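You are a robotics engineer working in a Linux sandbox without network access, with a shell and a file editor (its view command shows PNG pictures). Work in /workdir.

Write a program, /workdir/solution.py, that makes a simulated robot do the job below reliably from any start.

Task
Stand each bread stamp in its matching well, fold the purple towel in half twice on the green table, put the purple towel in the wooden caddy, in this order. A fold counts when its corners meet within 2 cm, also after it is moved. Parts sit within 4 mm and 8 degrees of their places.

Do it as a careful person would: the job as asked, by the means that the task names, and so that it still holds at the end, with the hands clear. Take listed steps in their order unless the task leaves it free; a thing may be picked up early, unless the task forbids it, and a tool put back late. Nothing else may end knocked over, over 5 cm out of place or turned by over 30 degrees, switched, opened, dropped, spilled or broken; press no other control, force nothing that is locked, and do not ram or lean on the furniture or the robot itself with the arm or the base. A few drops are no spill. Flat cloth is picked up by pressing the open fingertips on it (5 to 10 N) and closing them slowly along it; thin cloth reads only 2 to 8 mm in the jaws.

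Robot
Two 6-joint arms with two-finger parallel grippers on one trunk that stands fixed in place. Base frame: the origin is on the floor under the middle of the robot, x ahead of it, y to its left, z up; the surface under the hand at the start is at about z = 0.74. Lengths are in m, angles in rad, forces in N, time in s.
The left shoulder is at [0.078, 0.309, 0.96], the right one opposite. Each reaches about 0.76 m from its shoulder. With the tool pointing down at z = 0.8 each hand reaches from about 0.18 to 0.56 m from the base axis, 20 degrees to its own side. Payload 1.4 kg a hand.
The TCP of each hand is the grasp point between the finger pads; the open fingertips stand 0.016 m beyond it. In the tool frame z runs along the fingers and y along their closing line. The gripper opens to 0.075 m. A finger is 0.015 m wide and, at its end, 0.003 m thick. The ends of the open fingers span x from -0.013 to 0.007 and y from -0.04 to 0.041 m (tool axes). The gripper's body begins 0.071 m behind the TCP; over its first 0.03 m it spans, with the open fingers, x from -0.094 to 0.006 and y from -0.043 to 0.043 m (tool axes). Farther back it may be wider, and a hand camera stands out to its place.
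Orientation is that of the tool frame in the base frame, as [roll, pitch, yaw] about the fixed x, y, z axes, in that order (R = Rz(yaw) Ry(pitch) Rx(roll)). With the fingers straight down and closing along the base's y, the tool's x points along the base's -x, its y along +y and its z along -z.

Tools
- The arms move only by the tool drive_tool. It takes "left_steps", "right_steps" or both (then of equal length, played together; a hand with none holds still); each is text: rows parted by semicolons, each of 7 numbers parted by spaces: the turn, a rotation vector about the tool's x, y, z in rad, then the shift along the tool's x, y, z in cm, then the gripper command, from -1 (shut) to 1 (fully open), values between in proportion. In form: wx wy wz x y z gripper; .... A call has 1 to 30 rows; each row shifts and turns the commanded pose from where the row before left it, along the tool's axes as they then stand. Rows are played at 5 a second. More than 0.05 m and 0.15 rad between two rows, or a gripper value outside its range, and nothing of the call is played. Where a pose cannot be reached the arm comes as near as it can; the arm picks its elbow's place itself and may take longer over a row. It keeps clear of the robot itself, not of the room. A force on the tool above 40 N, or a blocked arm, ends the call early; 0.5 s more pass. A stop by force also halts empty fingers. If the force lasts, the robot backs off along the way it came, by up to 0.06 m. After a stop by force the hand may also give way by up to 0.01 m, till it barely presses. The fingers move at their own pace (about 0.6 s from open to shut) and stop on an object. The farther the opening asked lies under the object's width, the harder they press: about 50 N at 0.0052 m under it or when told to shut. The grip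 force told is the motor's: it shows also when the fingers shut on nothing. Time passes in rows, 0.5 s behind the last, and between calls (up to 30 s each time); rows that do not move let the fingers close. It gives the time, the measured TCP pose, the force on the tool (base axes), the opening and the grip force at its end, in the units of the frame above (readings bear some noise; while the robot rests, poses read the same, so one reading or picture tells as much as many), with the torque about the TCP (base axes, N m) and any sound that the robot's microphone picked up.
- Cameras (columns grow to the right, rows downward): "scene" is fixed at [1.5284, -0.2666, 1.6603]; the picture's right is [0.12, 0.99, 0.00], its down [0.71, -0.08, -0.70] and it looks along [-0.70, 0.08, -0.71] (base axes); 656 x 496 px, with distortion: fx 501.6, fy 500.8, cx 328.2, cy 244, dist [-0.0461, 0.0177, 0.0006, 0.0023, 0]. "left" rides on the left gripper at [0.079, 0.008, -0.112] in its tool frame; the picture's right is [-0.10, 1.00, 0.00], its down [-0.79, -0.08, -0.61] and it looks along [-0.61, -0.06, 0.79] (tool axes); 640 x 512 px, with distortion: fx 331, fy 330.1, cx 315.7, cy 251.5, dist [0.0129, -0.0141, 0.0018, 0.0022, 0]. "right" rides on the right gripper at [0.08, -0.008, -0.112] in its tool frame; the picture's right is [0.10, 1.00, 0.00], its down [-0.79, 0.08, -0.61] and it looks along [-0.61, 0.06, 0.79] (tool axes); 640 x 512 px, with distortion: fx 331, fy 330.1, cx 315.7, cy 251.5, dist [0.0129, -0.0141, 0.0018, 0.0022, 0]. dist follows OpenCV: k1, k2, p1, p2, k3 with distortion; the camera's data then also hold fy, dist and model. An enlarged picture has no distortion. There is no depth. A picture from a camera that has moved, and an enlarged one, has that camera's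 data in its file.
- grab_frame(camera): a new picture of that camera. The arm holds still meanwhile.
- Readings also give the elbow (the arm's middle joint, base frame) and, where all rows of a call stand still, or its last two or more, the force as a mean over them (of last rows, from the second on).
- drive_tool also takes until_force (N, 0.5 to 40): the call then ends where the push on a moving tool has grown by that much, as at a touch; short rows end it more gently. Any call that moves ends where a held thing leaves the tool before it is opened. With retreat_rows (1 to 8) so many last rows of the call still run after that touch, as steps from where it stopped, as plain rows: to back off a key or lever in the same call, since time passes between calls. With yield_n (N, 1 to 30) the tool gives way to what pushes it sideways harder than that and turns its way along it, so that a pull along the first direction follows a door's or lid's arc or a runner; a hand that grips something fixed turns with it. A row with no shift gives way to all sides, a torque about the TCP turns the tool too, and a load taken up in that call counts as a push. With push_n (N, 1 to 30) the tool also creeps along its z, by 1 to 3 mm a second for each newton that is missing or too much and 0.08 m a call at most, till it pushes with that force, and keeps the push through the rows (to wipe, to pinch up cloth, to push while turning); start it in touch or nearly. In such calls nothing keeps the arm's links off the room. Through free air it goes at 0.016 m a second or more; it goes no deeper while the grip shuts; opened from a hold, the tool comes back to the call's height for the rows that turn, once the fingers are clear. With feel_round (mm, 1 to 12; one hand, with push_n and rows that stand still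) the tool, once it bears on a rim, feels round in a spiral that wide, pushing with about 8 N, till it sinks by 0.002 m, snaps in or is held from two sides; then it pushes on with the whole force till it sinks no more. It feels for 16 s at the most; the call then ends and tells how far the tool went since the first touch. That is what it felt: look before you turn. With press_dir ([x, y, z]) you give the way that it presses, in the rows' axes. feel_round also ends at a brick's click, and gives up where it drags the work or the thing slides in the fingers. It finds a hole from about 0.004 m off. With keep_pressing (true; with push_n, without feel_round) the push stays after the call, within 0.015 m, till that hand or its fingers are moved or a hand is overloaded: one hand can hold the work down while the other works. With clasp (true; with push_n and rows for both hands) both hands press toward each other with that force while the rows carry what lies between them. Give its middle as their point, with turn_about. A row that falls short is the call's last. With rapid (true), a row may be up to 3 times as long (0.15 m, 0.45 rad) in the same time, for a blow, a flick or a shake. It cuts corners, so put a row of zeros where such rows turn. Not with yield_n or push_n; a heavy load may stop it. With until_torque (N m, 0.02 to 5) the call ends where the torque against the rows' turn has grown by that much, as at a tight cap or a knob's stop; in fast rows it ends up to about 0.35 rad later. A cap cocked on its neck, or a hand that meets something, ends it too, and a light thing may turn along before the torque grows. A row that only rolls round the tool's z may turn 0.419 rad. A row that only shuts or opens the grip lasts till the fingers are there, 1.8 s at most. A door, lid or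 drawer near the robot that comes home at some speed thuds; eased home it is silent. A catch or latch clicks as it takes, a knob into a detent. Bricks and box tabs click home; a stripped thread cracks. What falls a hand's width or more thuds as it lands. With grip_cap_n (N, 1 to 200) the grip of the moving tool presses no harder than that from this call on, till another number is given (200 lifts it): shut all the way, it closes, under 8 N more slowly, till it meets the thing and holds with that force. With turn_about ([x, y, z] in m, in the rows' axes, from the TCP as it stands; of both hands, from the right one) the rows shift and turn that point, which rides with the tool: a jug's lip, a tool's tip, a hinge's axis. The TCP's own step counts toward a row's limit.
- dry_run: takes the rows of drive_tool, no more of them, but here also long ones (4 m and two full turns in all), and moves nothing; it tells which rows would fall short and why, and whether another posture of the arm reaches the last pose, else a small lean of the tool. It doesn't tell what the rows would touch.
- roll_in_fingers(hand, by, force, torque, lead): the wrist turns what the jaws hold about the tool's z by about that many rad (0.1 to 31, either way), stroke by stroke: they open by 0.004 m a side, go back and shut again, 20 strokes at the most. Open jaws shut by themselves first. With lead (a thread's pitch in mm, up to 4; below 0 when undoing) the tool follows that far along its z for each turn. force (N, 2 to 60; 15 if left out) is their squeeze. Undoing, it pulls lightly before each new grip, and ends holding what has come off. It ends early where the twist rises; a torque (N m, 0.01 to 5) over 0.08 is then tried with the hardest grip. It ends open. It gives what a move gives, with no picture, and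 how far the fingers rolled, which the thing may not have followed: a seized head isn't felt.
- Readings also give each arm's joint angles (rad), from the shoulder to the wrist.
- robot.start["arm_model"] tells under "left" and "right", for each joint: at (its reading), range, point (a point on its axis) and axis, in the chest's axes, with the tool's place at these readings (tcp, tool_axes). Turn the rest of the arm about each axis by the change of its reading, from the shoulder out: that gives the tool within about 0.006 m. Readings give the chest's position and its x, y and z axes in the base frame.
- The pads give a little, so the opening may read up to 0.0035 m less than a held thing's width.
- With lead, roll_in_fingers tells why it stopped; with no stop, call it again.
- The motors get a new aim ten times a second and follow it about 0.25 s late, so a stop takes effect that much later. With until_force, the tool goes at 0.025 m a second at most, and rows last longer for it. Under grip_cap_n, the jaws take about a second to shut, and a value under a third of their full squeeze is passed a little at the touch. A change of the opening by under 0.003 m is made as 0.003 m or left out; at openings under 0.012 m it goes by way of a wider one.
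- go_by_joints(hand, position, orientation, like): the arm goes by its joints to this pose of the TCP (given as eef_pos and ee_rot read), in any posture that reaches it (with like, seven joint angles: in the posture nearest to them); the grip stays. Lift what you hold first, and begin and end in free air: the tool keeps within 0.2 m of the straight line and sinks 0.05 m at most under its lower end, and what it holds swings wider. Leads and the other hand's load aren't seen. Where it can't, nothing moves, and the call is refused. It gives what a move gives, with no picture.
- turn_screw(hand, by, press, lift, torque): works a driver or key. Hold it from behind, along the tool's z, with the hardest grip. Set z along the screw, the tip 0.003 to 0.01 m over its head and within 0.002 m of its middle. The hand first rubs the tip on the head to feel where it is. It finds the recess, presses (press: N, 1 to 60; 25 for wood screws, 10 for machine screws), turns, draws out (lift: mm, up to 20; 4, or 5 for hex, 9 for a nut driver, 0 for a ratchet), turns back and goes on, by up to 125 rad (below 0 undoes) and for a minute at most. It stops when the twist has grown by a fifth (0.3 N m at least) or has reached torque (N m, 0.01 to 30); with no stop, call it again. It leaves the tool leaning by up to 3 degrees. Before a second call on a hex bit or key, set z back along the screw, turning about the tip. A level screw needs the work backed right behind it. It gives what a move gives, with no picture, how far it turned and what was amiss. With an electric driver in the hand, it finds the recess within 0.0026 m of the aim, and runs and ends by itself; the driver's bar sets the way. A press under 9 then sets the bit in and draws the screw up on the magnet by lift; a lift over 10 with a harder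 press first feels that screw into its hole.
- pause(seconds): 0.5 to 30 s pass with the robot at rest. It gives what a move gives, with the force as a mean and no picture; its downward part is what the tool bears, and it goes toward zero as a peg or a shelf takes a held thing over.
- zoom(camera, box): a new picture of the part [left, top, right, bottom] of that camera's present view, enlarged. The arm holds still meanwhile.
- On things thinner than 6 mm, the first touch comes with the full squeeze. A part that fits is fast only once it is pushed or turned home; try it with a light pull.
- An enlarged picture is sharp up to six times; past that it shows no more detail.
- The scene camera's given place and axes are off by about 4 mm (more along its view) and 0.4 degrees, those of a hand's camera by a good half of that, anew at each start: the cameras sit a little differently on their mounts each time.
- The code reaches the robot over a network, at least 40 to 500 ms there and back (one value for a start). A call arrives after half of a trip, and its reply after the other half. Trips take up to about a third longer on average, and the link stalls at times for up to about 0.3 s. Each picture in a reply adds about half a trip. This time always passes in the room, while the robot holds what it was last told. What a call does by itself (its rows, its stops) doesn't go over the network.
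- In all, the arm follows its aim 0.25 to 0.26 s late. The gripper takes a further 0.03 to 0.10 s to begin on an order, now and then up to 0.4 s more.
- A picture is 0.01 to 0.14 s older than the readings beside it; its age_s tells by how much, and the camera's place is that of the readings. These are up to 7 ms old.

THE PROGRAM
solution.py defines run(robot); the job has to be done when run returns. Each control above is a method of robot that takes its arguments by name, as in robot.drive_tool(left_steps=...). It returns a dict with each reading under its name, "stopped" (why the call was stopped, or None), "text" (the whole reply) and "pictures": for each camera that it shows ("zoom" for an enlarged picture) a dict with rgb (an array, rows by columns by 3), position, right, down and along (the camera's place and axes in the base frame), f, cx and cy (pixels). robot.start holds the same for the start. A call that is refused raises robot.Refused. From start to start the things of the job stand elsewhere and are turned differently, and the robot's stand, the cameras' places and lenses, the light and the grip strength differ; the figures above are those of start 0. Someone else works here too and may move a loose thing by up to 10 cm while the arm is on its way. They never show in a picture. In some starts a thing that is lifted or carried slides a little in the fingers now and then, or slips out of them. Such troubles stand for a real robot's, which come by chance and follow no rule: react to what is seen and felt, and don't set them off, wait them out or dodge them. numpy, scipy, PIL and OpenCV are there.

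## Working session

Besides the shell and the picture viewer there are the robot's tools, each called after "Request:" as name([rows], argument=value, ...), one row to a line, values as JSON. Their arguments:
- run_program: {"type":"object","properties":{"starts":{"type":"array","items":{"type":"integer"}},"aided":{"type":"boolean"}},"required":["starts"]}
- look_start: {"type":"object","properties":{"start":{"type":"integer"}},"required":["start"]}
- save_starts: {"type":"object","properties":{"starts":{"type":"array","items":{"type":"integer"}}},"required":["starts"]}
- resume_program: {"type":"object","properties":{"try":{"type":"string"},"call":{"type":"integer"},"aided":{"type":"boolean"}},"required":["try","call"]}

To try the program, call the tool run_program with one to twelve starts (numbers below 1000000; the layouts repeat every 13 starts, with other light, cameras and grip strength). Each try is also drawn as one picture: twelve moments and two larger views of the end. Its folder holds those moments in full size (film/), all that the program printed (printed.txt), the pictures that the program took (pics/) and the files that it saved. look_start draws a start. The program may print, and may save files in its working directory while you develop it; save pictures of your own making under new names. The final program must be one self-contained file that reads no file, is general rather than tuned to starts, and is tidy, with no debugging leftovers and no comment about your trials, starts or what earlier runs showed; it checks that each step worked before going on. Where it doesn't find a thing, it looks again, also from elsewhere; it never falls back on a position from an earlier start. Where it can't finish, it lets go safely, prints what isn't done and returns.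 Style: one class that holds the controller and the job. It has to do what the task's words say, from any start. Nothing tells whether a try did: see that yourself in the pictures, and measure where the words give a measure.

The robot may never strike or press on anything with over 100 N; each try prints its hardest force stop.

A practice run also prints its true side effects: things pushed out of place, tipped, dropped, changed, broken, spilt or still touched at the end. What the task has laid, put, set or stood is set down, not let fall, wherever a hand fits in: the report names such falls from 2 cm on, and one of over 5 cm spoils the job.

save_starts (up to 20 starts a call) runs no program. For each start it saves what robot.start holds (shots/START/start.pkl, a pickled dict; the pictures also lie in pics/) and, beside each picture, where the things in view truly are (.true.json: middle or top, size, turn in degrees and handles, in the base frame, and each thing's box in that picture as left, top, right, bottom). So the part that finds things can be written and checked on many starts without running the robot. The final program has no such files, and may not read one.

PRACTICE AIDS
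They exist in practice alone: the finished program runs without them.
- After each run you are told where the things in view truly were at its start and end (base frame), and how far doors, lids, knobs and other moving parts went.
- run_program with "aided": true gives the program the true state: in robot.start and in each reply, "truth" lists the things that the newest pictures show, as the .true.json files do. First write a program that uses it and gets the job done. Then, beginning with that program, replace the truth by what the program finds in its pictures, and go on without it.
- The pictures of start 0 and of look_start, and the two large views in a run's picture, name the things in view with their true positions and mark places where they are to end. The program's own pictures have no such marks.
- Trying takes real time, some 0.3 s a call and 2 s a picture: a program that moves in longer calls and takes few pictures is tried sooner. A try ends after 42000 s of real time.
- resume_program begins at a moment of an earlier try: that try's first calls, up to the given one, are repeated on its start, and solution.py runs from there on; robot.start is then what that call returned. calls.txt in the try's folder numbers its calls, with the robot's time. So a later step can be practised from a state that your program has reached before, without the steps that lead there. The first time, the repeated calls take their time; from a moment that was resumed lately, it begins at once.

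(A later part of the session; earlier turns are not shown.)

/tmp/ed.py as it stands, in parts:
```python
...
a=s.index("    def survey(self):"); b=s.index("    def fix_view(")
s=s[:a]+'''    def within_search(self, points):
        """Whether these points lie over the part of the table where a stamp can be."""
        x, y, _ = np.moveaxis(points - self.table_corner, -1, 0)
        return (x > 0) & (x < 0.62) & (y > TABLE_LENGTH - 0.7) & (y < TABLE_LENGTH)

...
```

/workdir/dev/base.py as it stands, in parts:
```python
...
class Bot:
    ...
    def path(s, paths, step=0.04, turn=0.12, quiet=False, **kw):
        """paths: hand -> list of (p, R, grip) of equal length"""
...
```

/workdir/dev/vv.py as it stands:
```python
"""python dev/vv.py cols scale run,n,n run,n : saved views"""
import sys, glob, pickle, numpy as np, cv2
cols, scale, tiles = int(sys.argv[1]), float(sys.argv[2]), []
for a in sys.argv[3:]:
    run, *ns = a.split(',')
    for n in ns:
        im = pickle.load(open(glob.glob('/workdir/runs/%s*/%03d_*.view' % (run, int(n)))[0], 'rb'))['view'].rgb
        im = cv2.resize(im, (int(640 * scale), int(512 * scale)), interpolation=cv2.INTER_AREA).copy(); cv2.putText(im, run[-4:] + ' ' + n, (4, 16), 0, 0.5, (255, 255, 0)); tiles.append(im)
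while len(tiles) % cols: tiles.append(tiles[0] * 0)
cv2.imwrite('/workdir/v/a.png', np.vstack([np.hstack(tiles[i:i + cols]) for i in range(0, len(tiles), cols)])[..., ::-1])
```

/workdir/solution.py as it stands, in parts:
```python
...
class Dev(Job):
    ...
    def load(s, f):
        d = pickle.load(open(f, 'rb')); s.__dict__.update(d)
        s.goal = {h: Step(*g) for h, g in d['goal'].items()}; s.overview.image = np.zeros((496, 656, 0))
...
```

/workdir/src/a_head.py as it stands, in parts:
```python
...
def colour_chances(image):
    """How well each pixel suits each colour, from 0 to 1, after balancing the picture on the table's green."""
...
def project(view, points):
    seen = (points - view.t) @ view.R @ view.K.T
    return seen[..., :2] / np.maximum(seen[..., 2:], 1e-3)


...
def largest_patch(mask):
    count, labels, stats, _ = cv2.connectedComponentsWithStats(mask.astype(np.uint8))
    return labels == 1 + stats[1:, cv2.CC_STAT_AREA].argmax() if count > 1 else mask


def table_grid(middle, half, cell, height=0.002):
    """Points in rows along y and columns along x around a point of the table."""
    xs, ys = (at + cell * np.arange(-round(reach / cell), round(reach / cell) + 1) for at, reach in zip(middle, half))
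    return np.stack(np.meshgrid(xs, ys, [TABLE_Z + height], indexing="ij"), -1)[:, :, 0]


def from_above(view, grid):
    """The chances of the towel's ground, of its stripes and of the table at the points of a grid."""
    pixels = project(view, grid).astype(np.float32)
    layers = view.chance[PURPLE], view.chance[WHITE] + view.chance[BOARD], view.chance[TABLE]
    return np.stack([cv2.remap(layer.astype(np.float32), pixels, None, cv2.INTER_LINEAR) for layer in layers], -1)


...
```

View /workdir/v/a.png

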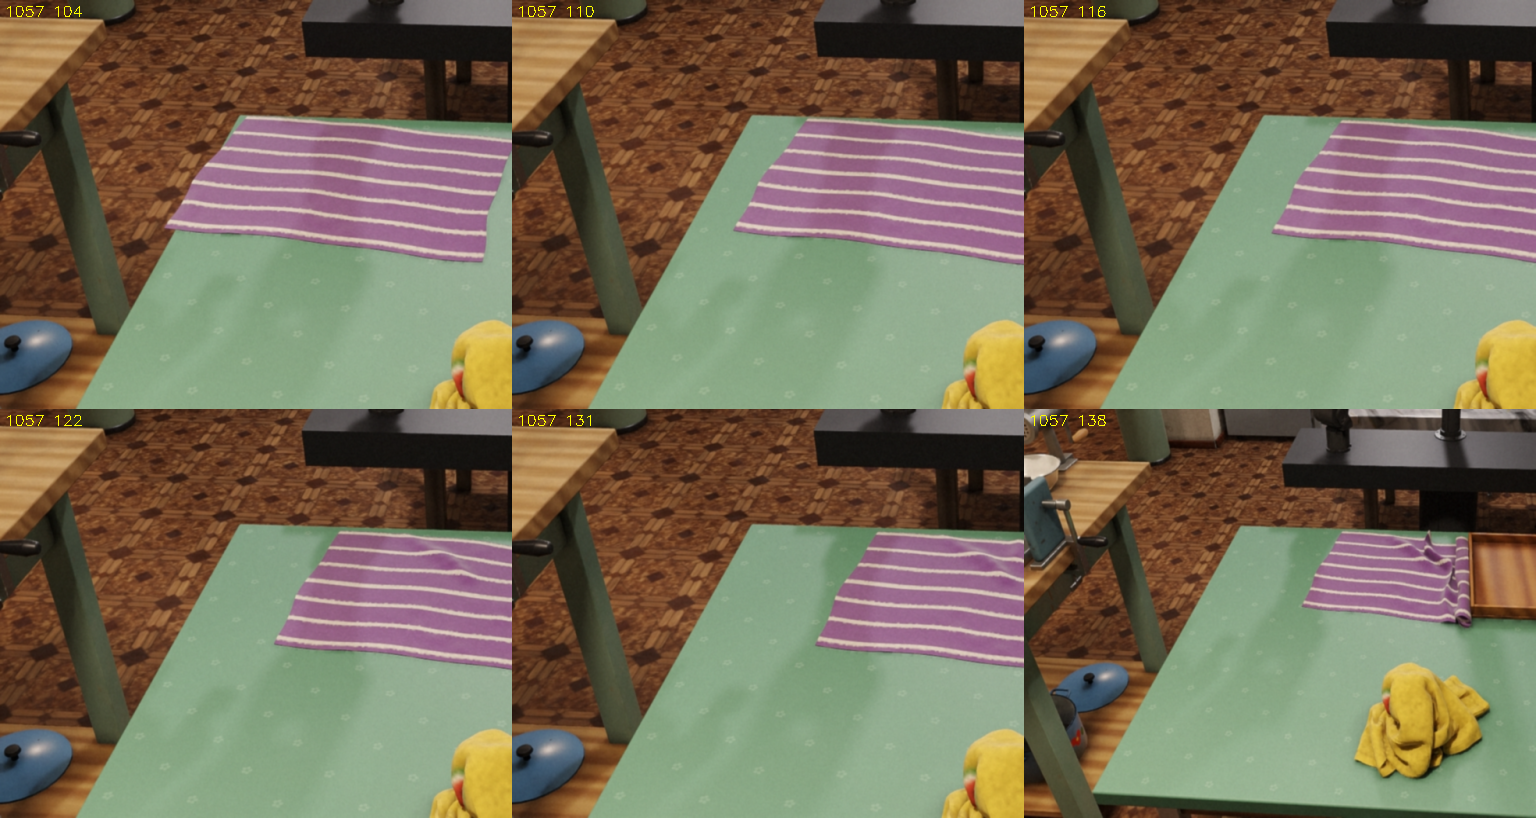

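```bash
cd /workdir; grep -h "^CAL" runs/19[35]_*/log.txt; sed -n '/^def table_grid/,/^def towel_points/p' src/a_head.py; cd dev; python vv.py 1 1.4 195_start1057,21
```

```text
CAL [0.4713 0.1987 0.74  ] -0.013140736370345336 [ 0.2718 -0.5309  0.74  ] chi 0.47
CAL [0.472  0.1913 0.74  ] 0.006475859814006023 [ 0.2662 -0.5296  0.74  ] chi 0.71
CAL [0.5243 0.19   0.74  ] 0.008851164674740992 [ 0.3173 -0.5296  0.74  ] chi 0.73
CAL [0.521  0.1903 0.74  ] 0.01220471383426872 [ 0.316  -0.5291  0.74  ] chi 0.56
CAL [0.5233 0.19   0.74  ] -0.0007558455973831467 [ 0.3189 -0.5318  0.74  ] chi 0.31
CAL [0.4712 0.1413 0.74  ] 0.009215274079612139 [ 0.2672 -0.5851  0.74  ] chi 0.4
CAL [0.4703 0.1897 0.74  ] 0.008157020981194623 [ 0.2676 -0.5299  0.74  ] chi 0.25
CAL [0.4711 0.191  0.74  ] 0.008012265521422975 [ 0.2672 -0.5282  0.74  ] chi 0.54
CAL [0.5209 0.2413 0.74  ] 0.0026264058162778123 [ 0.3147 -0.4814  0.74  ] chi 0.63
CAL [0.4746 0.1916 0.74  ] 0.013433006466136736 [ 0.2644 -0.7077  0.74  ] chi 0.42
CAL [0.5214 0.2401 0.74  ] -0.00022538334161306914 [ 0.3173 -0.4817  0.74  ] chi 0.48
CAL [0.4708 0.1404 0.74  ] -0.0028627404230087876 [ 0.2712 -0.5853  0.74  ] chi 0.88
def table_grid(middle, half, cell, height=0.002):
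    """Points in rows along y and columns along x around a point of the table."""
    xs, ys = (at + cell * np.arange(-round(reach / cell), round(reach / cell) + 1) for at, reach in zip(middle, half))
    return np.stack(np.meshgrid(xs, ys, [TABLE_Z + height], indexing="ij"), -1)[:, :, 0]


def from_above(view, grid):
    """The chances of the towel's ground, of its stripes and of the table at the points of a grid."""
    pixels = project(view, grid).astype(np.float32)
    layers = view.chance[PURPLE], view.chance[WHITE] + view.chance[BOARD], view.chance[TABLE]
    return np.stack([cv2.remap(layer.astype(np.float32), pixels, None, cv2.INTER_LINEAR) for layer in layers], -1)


def commonest(lengths):
    """The mean of the largest group of lengths that agree within millimetres."""
    alike = abs(lengths[:, None] - lengths) < 0.005
    return lengths[alike[alike.sum(1).argmax()]].mean()


def near_right_corner(view, point):
    """The corner of the table that is nearest to the robot and on its right."""
    grid = table_grid(point, (0.4, 0.9), 0.002, 0)
    seen = from_above(view, grid)
    top = largest_patch(cv2.morphologyEx(np.uint8(seen[..., 0] + seen[..., 2] > 0.5), cv2.MORPH_CLOSE, np.ones((9, 1))))
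    bare = top & (cv2.dilate(seen[..., 0], np.ones((7, 7))) < 0.5)  # the towel may hang over either edge
    near, right = top.argmax(0), top.argmax(1)
    near, right = near[bare[near, range(len(near))]], right[bare[range(len(right)), right]]
    if not len(near) or not len(right):
        raise Trouble("the table's edges are not seen")
    return flat([commonest(grid[near, 0, 0]), commonest(grid[0, right, 1])])


def edge_beside(view, point, inward):
    """Moves a point that is nearly on the table's edge onto it, if a hand's camera above the table shows enough of the edge."""
    along, depth = np.arange(-0.25, 0.25, 0.002), np.arange(-0.035, 0.035, 0.0005)
    seen = from_above(view, flat(point) + along[:, None, None] * np.cross(inward, Z) + depth[:, None] * inward)
    top = seen[..., 2] > 0.5
    clear = top[:, -10:].all(1) & ~top[:, :10].any(1) & (seen[..., 0] < 0.5).all(1)
    return flat(point) + inward * (theilslopes(depth[-top[clear].sum(1)], along[clear])[1] if clear.sum() > 40 else 0)


def towel_points(view, middle, height=0.002, half=(0.35, 0.4), rim=True):
```

View /workdir/v/a.png

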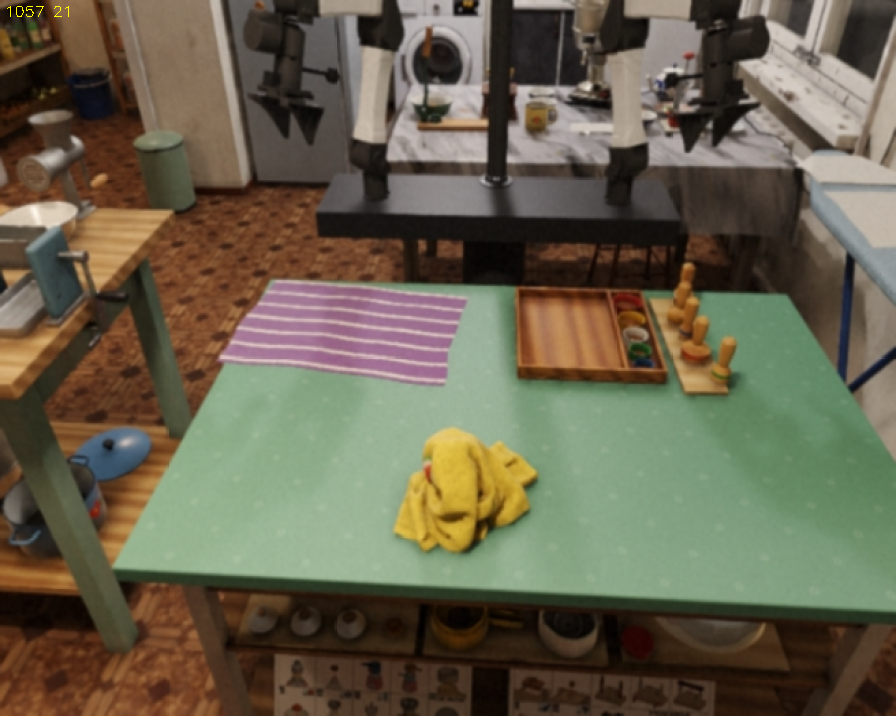

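```bash
cd /workdir; cat > dev/c1.py <<'E'
import sys, pickle, glob
sys.path.insert(0, '/workdir')
from solution import *
d = pickle.load(open('/workdir/runs/195_start1057/021_scene.view', 'rb')); v = d['view']; v.image = np.float32(v.rgb); v.chance = colour_chances(v.image)
grid = table_grid(d['caddy'].t, (0.65, 0.9), 0.002, 0)
seen = from_above(v, grid)
top = largest_patch(cv2.morphologyEx(np.uint8(seen[..., 0] + seen[..., 2] > 0.5), cv2.MORPH_CLOSE, np.ones((9, 1))))
im = cv2.remap(v.rgb, np.float32(project(v, grid)), None, 1)
cv2.imwrite('/workdir/v/a.png', np.hstack([im[..., ::-1], np.dstack([top * 255, seen[..., 2] * 255, seen[..., 0] * 255]).astype(np.uint8)]))
E
python dev/c1.py; sed -n '/^def largest_patch/,/^def table_grid/p' src/a_head.py; sed -n '260,$p' src/c_towel.py; sed -n '/===== stow/,$p' runs/195_start1055/log.txt | cut -c1-200 | tail -n +18
```

```text
def largest_patch(mask):
    count, labels, stats, _ = cv2.connectedComponentsWithStats(mask.astype(np.uint8))
    return labels == 1 + stats[1:, cv2.CC_STAT_AREA].argmax() if count > 1 else mask


def table_grid(middle, half, cell, height=0.002):
        self.table_corner = self.table_corner + (found - edge) @ inward * inward
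        if abs((grip - rough) @ cloth.along) > 0.03 or abs((side - rough) @ open_side - cloth.breadth / 2) > 0.03:
            raise Trouble("the towel is not where it was")
        return Record(grip=grip, side=side, edge=found)

    def hem_over_edge(self, hand, find, place, inward, inset):
        """Slides the cloth till its hem juts past the table's edge at this place along it, but not so far as to droop."""
        along = np.cross(inward, Z)
        for slides in range(6):
            cloth = find()
            middle, angle = cloth.middle - cloth.length / 2 * cloth.along, angle_between(cloth.along, inward)
            hem = self.see_hem(hand, cloth, inward, inset) if -0.04 < (middle - self.table_corner) @ inward < 0.11 else None
            grip = hem.grip if hem else middle
            short, aside = (grip - self.table_corner) @ inward + OVERHANG, (middle - self.table_corner) @ along - place
            self.note(length=cloth.length, breadth=cloth.breadth, angle=angle, short=short, aside=aside)
            if hem and abs(angle) < 0.1 and abs(aside) < 0.016 and abs(short) < 0.004 + 0.0005 * slides:
                return cloth, hem
            spot = middle + (0.125 if short > -0.03 else cloth.length - 0.125) * cloth.along
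            goal = grip - short * inward - aside * along + turn(angle * Z) @ (spot - grip)
            self.slide(hand, np.array([spot, goal]), [0, angle], 5, along, 0.06, inward)
        raise Trouble("the towel does not come to the table's edge")

    def scoop(self, hand, edge, inward):
        """Brings one finger up the table's side under the jutting hem and shuts the jaws on all layers; returns the hand's tilt."""
        def lower_tip(out, up, most, opening, **named):
            for lean in np.arange(most, 0, -0.01):
                axes = edge_axes(inward, lean, tilt)
                step = tips_at(edge - out * inward + up * Z + opening / 2 * axes[:, 1], axes, opening, **named)
                if (step.position - axes @ WRIST_TO_TCP - self.error[hand][BASE])[0] > CHEST_CLEAR:
                    break
            return step

        for tilt in np.arange(0.27, 0.9, 0.02):
            around = [lower_tip(0.026, 0.02, 0.4, 0.072), lower_tip(0.025, -0.02, 0.5, 0.072), lower_tip(0.009, -0.027, 0.65, 0.072),
                      lower_tip(0.001, -0.022, 0.7, 0.072)]  # any lower, the finger would catch under the table's top
            up = [lower_tip(0.001, -0.006, 0.7, 0.045), lower_tip(-0.001, 0.004, 0.7, 0.02), Step(rows=1)]
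            shut = lower_tip(-0.001, 0.004, 0.7, 0.0, rows=3)
            if min(self.room(hand, *step[:2]) for step in (*around, shut)) > 0.2:
                break
        self.travel(hand, around[0])
        self.lead({hand: around[1:]}, 0.02)
        self.show(hand, tag=tilt)
        self.lead({hand: up}, 0.01)
        self.drive({hand: [shut, Step(rows=3)]}, grip_cap_n=40)
        self.raw('RES shut', edge)
        self.check_hold(hand)
        return tilt

    def see_tail(self, strip):
        """The loose corner at the strip's left end, as the right hand sees it."""
        rough = strip.middle + strip.length / 2 * strip.along - strip.breadth / 2 * strip.across
        view = self.look_at(RIGHT, rough + 0.03 * strip.across, 0.25, swerve=angle_between(rough - shoulder(RIGHT), X))
        return corner_of(towel_points(view, rough, 0.002, (0.06, 0.06)), strip.along - strip.across)

    def fold_across(self):
        """Takes the strip's right hem by its faces and lays it on the left one."""
        strip, hem = self.hem_over_edge(RIGHT, self.find_strip, 0.1, Y, 0.072)
        tail = self.see_tail(strip)
        if np.linalg.norm(self.see_hem(RIGHT, strip, Y, 0.072).grip - hem.grip) > 0.008:
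            raise Trouble("the towel has been moved")
        along, across, tilt = strip.along, strip.across, self.scoop(RIGHT, hem.edge, Y)
        start = flat(self.tip(RIGHT))
        bite, aside = (hem.edge - hem.grip) @ along, (start - hem.side) @ across

        def held(point, height, lean, *rest, **named):
            return self.leaning(RIGHT, point + height * Z, edge_axes(Y, lean, tilt), X, *rest, **named)

        self.lead({RIGHT: [held(start + 0.005 * along, 0.03, 0.6), held(start + 0.04 * along, 0.08, 0.3), held(start + 0.12 * along, 0.14, 0)]}, 0.03)
        self.check_hold(RIGHT)
        end = tail + (aside + 0.003) * across - (bite - 0.004) * along
        self.lead({RIGHT: [held(end - 0.19 * along, 0.145, -0.35), held(end - 0.11 * along, 0.1, -0.55), held(end - 0.04 * along, 0.045, -0.7)]}, 0.025)
        with suppress(Trouble):  # the scoop can have drawn the strip along
            beside = tail + 0.03 * across
            drawn = (border_of(towel_points(self.hand_view(RIGHT), beside, 0.002, (0.035, 0.035)), beside, along) - tail) @ along
            end = end + drawn * along * (abs(drawn) < 0.025)
            self.note(bite=bite, aside=aside, tail=tail, drawn=drawn, w=self.width(RIGHT))
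            self.raw('RES B', tail)
        self.lead({RIGHT: [held(end - 0.005 * along, 0.028, -0.7), held(end, 0.018, -0.7), Step(rows=1)]}, 0.025)
        self.check_hold(RIGHT)
        self.note(miss=self.tip(RIGHT) - end, w=self.width(RIGHT))
        self.lead({RIGHT: [Step(opening=0.016, rows=3), held(end + 0.032 * along, 0.022, -0.7), held(end + 0.035 * along, 0.1, -0.3)]}, 0.02)
        self.park(RIGHT)
        self.packet = Record(middle=end - 0.1 * along, along=-along)
        self.find_packet()

    # ---- stowing

    def in_compartment(self, x, y, height=0.0):
        return placed(self.caddy, np.array([x, y - 0.036, height]))

    def turn_packet(self):
        """Slides the folded towel to the caddy's side and turns its loop away from the robot."""
        goal, parts = flat([self.table_corner[0] + 0.145, self.caddy.t[1] - 0.25]), np.linspace(0, 1, 7)
        for _ in range(4):
            packet = self.find_packet()
            angle = angle_between(packet.along, X)
            self.note(length=packet.length, breadth=packet.breadth, miss=packet.middle - goal, angle=angle)
            if abs(angle) < 0.3 and np.linalg.norm(packet.middle - goal) < 0.06:
                return
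            points = packet.middle + np.c_[np.minimum(1, 3 * parts), parts, parts] * (goal - packet.middle)
            self.slide(RIGHT, points + 0.003 * Z, parts * (angle + np.clip(0.1 * angle, -0.06, 0.06)), 6)
            self.packet = Record(middle=goal, along=X)
        raise Trouble("the folded towel does not come to the caddy")

    def carry_in(self):
        """Takes the folded towel by its four hems, lifts it till it hangs and lays it in the compartment, loop first.

        It is held near its four loose corners. A swing to the side on the way down spreads out the closed corner, which droops.
        """
        self.turn_packet()
        packet, hem = self.hem_over_edge(LEFT, self.find_packet, self.table_corner[1] - self.caddy.t[1] + 0.25, X, 0.055)
        self.follow_caddy(self.scene_view(self.caddy.t, 0.62))
        tilt = self.scoop(LEFT, hem.edge, X)
        start = flat(self.tip(LEFT))
        aside = (hem.side - start) @ packet.across - 0.082

        def held(point, lean):
            return self.reaching(LEFT, point, edge_axes(X, lean, tilt))

        def over(x, y, height, lean=0.7):
            return held(self.in_compartment(x, y + aside, height), lean)

        self.go(held(start + [0.015, 0, 0.04], 0.45), held(start + [0.05, 0, 0.13], 0.55), held(start + [0.1, 0, 0.21], 0.6),
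                held(start + [0.13, 0, 0.285], 0.6), pace=0.028)
        self.check_hold(LEFT)
        self.go(over(0.113, -0.02, 0.285), Step(rows=2), pace=0.028)
        self.check_hold(LEFT)
        self.raw('RES over', self.in_compartment(0.1, -0.09, 0.12))
        self.go(over(0.113, -0.02, 0.23), over(0.075, 0, 0.19), over(0.023, 0.035, 0.14), over(-0.027, 0.05, 0.095), Step(rows=1), pace=0.02)
        self.raw('RES low', self.in_compartment(0, -0.09, 0.05))
        self.go(over(-0.057, 0.03, 0.06), Step(rows=1), over(-0.075, -0.006, 0.03), Step(rows=1), pace=0.02)
        self.packet = Record(middle=self.in_compartment(0, 0), along=X)
        self.raw('RES down', self.in_compartment(0, -0.09, 0.05))
        self.go(Step(opening=0.018, rows=3), over(-0.114, -0.003, 0.04), over(-0.126, 0, 0.12, 0.5), pace=0.02)
        self.park(LEFT)

    def stow_towel(self):
        """Brings the folded towel into the caddy and slides it till it lies between the walls."""
        if not covers(self.caddy, self.packet.middle):
            self.carry_in()
        for slides in range(4):
            goal, packet = self.in_compartment(0, 0), self.find_packet(0.016)
            sides = np.array([packet.length * packet.along, packet.breadth * packet.across])
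            jut = (abs((packet.middle - goal) @ self.caddy.R) + abs(sides @ self.caddy.R).sum(0) / 2)[:2] - COMPARTMENT
            angle = angle_between(packet.along, self.caddy.R[:, 0])
            self.note(length=packet.length, breadth=packet.breadth, miss=packet.middle - goal, angle=angle, jut=jut)
            if jut.max() < 0.005 + 0.004 * slides:
                return
            if slides < 3:
                self.slide(LEFT, np.array([packet.middle, goal]) + 0.011 * Z, [0, 1.1 * angle], 7)
        raise Trouble("the towel does not lie flat in the caddy")

    # ---- the job

    def let_go(self):
        """Sets down what the hands hold, opens them and brings them to rest."""
        self.set_stamp_down()
        holding = [hand for hand in SIDE if self.holds_cloth(hand) and self.tip(hand)[2] > TABLE_Z + 0.04]
        with suppress(Trouble):
            if holding:
                self.drive({hand: [Step(self.goal[hand].position + (TABLE_Z + 0.04 - self.tip(hand)[2]) * Z)] for hand in holding}, until_force=15)
        for hand in SIDE:
            self.clear_hand(hand)
        with suppress(Trouble):
            self.park(*SIDE)

    def attempt(self, step):
        """Does a step of the job, beginning anew after a mishap; returns whether it got done."""
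        for _ in range(3):
            try:
                step()
                return True
            except (Trouble, self.robot.Refused) as trouble:
                print(f"Stopped: {trouble}.")
                self.let_go()
        return False

    def run(self):
        steps = [("finding the caddy", self.calibrate), ("standing the stamps in their wells", self.stand_stamps),
                 ("the towel's first fold", self.fold_lengthwise), ("the towel's second fold", self.fold_across),
                 ("putting the towel in the caddy", self.stow_towel), ("the last check of the stamps", self.stand_stamps)]
        while steps and self.attempt(steps[0][1]):
            steps.pop(0)
        print("Not done: " + ", ".join(name for name, _ in steps) + "." if steps else "Done.")
  note #188 routes 1 lack -0.006
  note #191 lack 0.0035
  note #192 lack 0.0021
  note #193 lack 0.0009
  note #194 routes 1 lack -0.006
  note #198 rough [ 0.2472 -0.0597  0.74  ] side [ 0.2883 -0.1498  0.74  ] hem [ 0.2551 -0.0951  0.74  ] edge [ 0.2683 -0.0951  0.74  ]
  note #198 length 0.2365 breadth 0.1634 angle -0.0112 short 0.0043 aside 0.0007
  note #199 caddy_share 0.966 moved [ 0.0002 -0.0001  0.    ] shift [0 0] score 0.8597999811172485
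  note #199 routes 1 lack -0.006
0.27 #201 l t 393.1 [ 0.2842 -0.0873  0.7515] err [-3.6  0.7  0.5] [-0.3  1.2 -0.2] dq [  1. -12.   8.   9. -19.   8.] F [-2.3, 4.5, 2.4] w 0.0718 0.7
  note #210 length 0.2383 breadth 0.1652 miss [-0.0058  0.0031  0.    ] angle 0.0362 jut [-0.0102 -0.0059]
===== stand_stamps 210 t 416.9 real 2023
  note #212 caddy_share 0.9591 moved [-0.     -0.0002  0.    ] shift [-2  0] score 0.847599983215332
  note #214 caddy 0.8182 count 378 values [ 0.0003  0.0034  0.0021 -0.0002  0.0009  0.0009]
  note #214 kind 0 score 0.7969 seated 0.871 off [-0.0001 -0.0003 -0.0006]
  note #214 kind 4 score 0.7856 seated 0.6981 off [ 0.0001  0.0008 -0.0005]
  note #214 kind 3 score 0.7831 seated 0.677 off [-0.      0.0005 -0.0007]
  note #214 kind 2 score 0.8554 seated 0.7654 off [-0.0003  0.0001 -0.0007]
  note #214 kind 1 score 0.6127 seated 0.6273 off [ 0.0004 -0.0008 -0.0008]
PRINT Done.
real 2071.7433938980103
```

View /workdir/v/a.png

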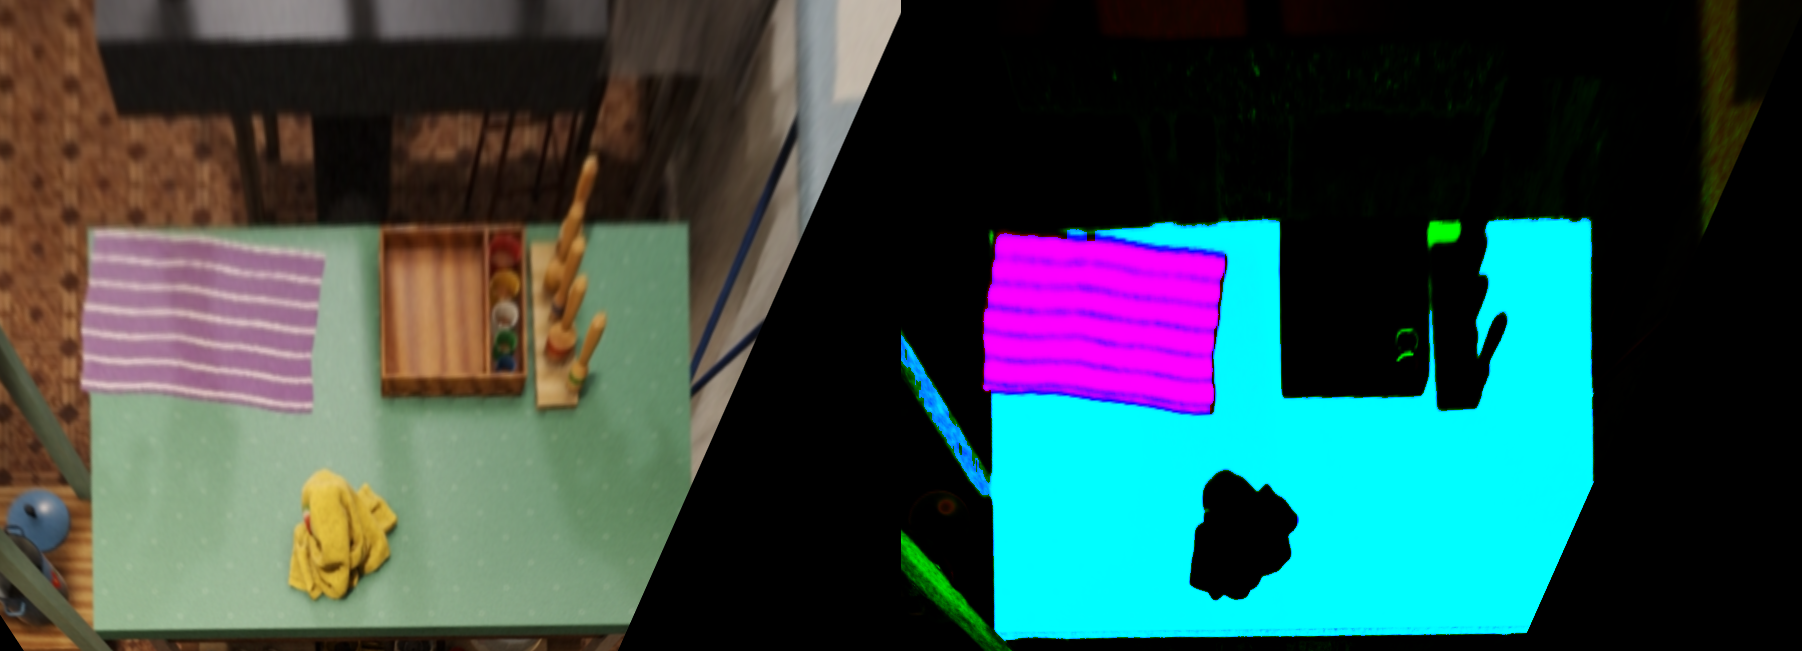

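```bash
cd /workdir; ls runs/195_start1055/*.view | tail -32 | xargs -n1 basename | tr '\n' ' '; cd dev; python vv.py 3 0.9 195_start1055,128,142,159,168,178,188,198,210,214 2>&1 | tail -1
```

```text
109_left.view 111_left.view 115_left.view 118_scene.view 120_left.view 122_scene.view 128_scene.view 130_left.view 131_right.view 137_left.view 138_right.view 142_scene.view 143_scene.view 145_right.view 151_scene.view 153_right.view 155_right.view 157_right.view 164_right.view 168_scene.view 169_scene.view 175_scene.view 176_scene.view 178_left.view 186_scene.view 188_left.view 196_scene.view 198_left.view 199_scene.view 210_scene.view 212_scene.view 214_left.view IndexError: list index out of range
```

```bash
cd /workdir/dev; python vv.py 3 0.95 195_start1055,128,142,155,164,168,178,188,198,210
```

```text
(no output)
```

View /workdir/v/a.png

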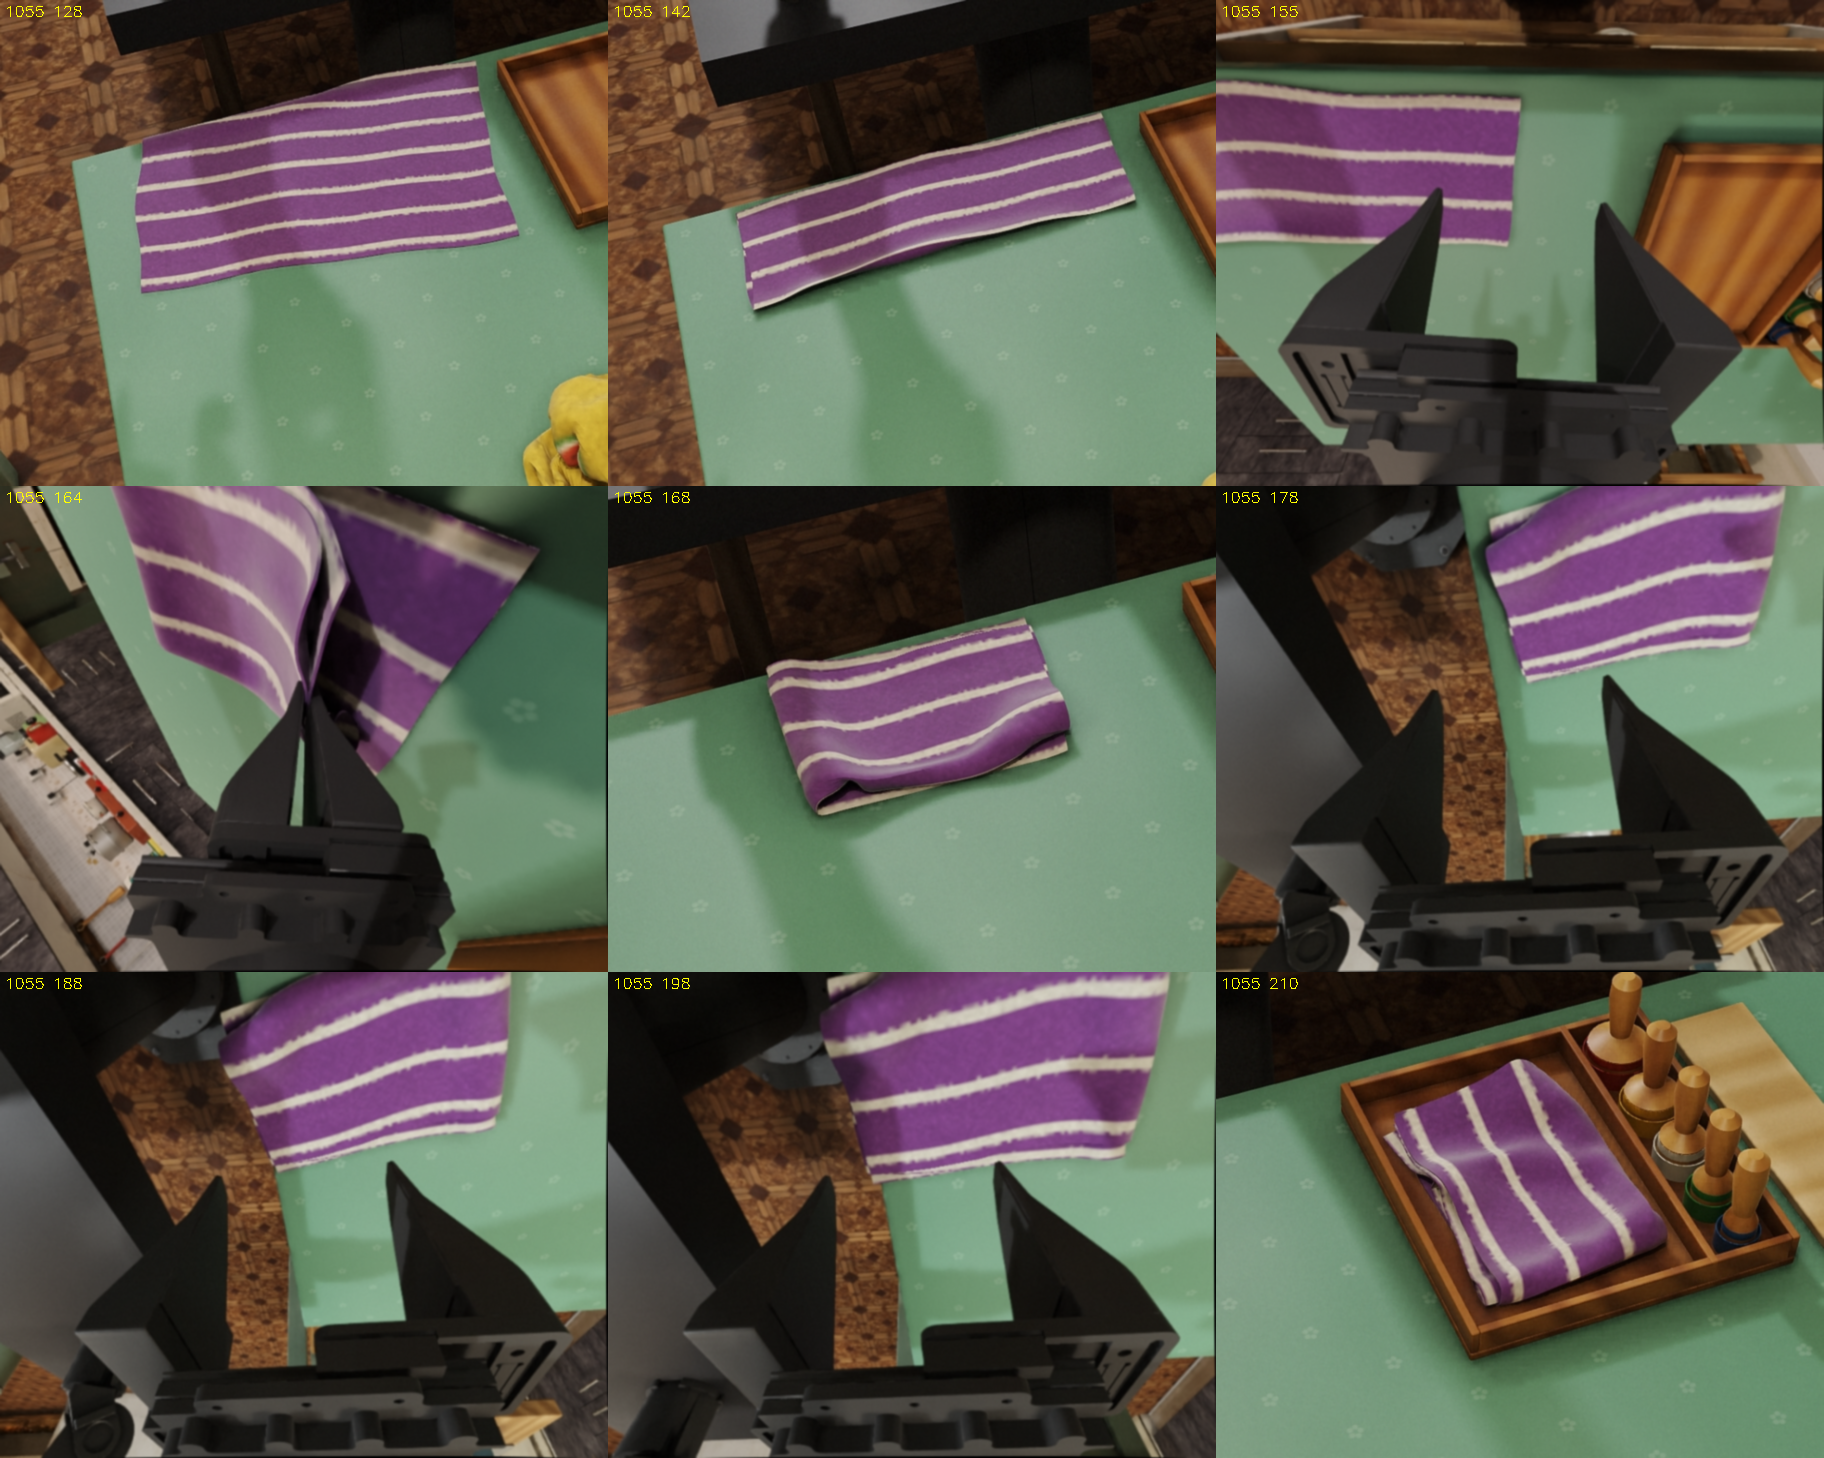

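```bash
cd /workdir; ls runs/195_start1055/film runs/195_start1055/pics | tail -30 | tr '\n' ' '; python - <<'E'
import pickle, cv2, numpy as np
L = []
for n, box in ((210, (140, 90, 420, 370)), (214, None), (198, (150, 0, 430, 280))):
    import glob
    im = pickle.load(open(glob.glob('/workdir/runs/195_start1055/%03d_*.view' % n)[0], 'rb'))['view'].rgb
    if box: im = im[box[1]:box[3], box[0]:box[2]]
    L.append(cv2.resize(im, (640, 640), interpolation=cv2.INTER_CUBIC))
cv2.imwrite('v/a.png', np.hstack(L)[..., ::-1])
E
sed -n '198,212p' runs/195_start1055/calls.txt | cut -c1-150
```

```text
186_right.json 186_right.png 194_right.json 194_right.png 199_zoom.json 199_zoom.png 200_zoom.json 200_zoom.png 207_zoom.json 207_zoom.png 208_zoom.json 208_zoom.png 210_left.json 210_left.png 219_zoom.json 219_zoom.png 221_left.json 221_left.png 230_zoom.json 230_zoom.png 232_left.json 232_left.png 233_zoom.json 233_zoom.png 246_zoom.json 246_zoom.png 248_zoom.json 248_zoom.png 250_left.json 250_left.png 198 388.2 s grab_frame
199 388.7 s zoom
200 391.6 s drive_tool
201 393.1 s drive_tool
202 394.6 s drive_tool
203 397.1 s drive_tool
204 400.4 s drive_tool
205 403.5 s drive_tool
206 407.4 s drive_tool
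207 409.7 s drive_tool
208 412.6 s drive_tool
209 416.9 s drive_tool
210 417.1 s zoom
211 418.3 s drive_tool
212 418.5 s zoom
```

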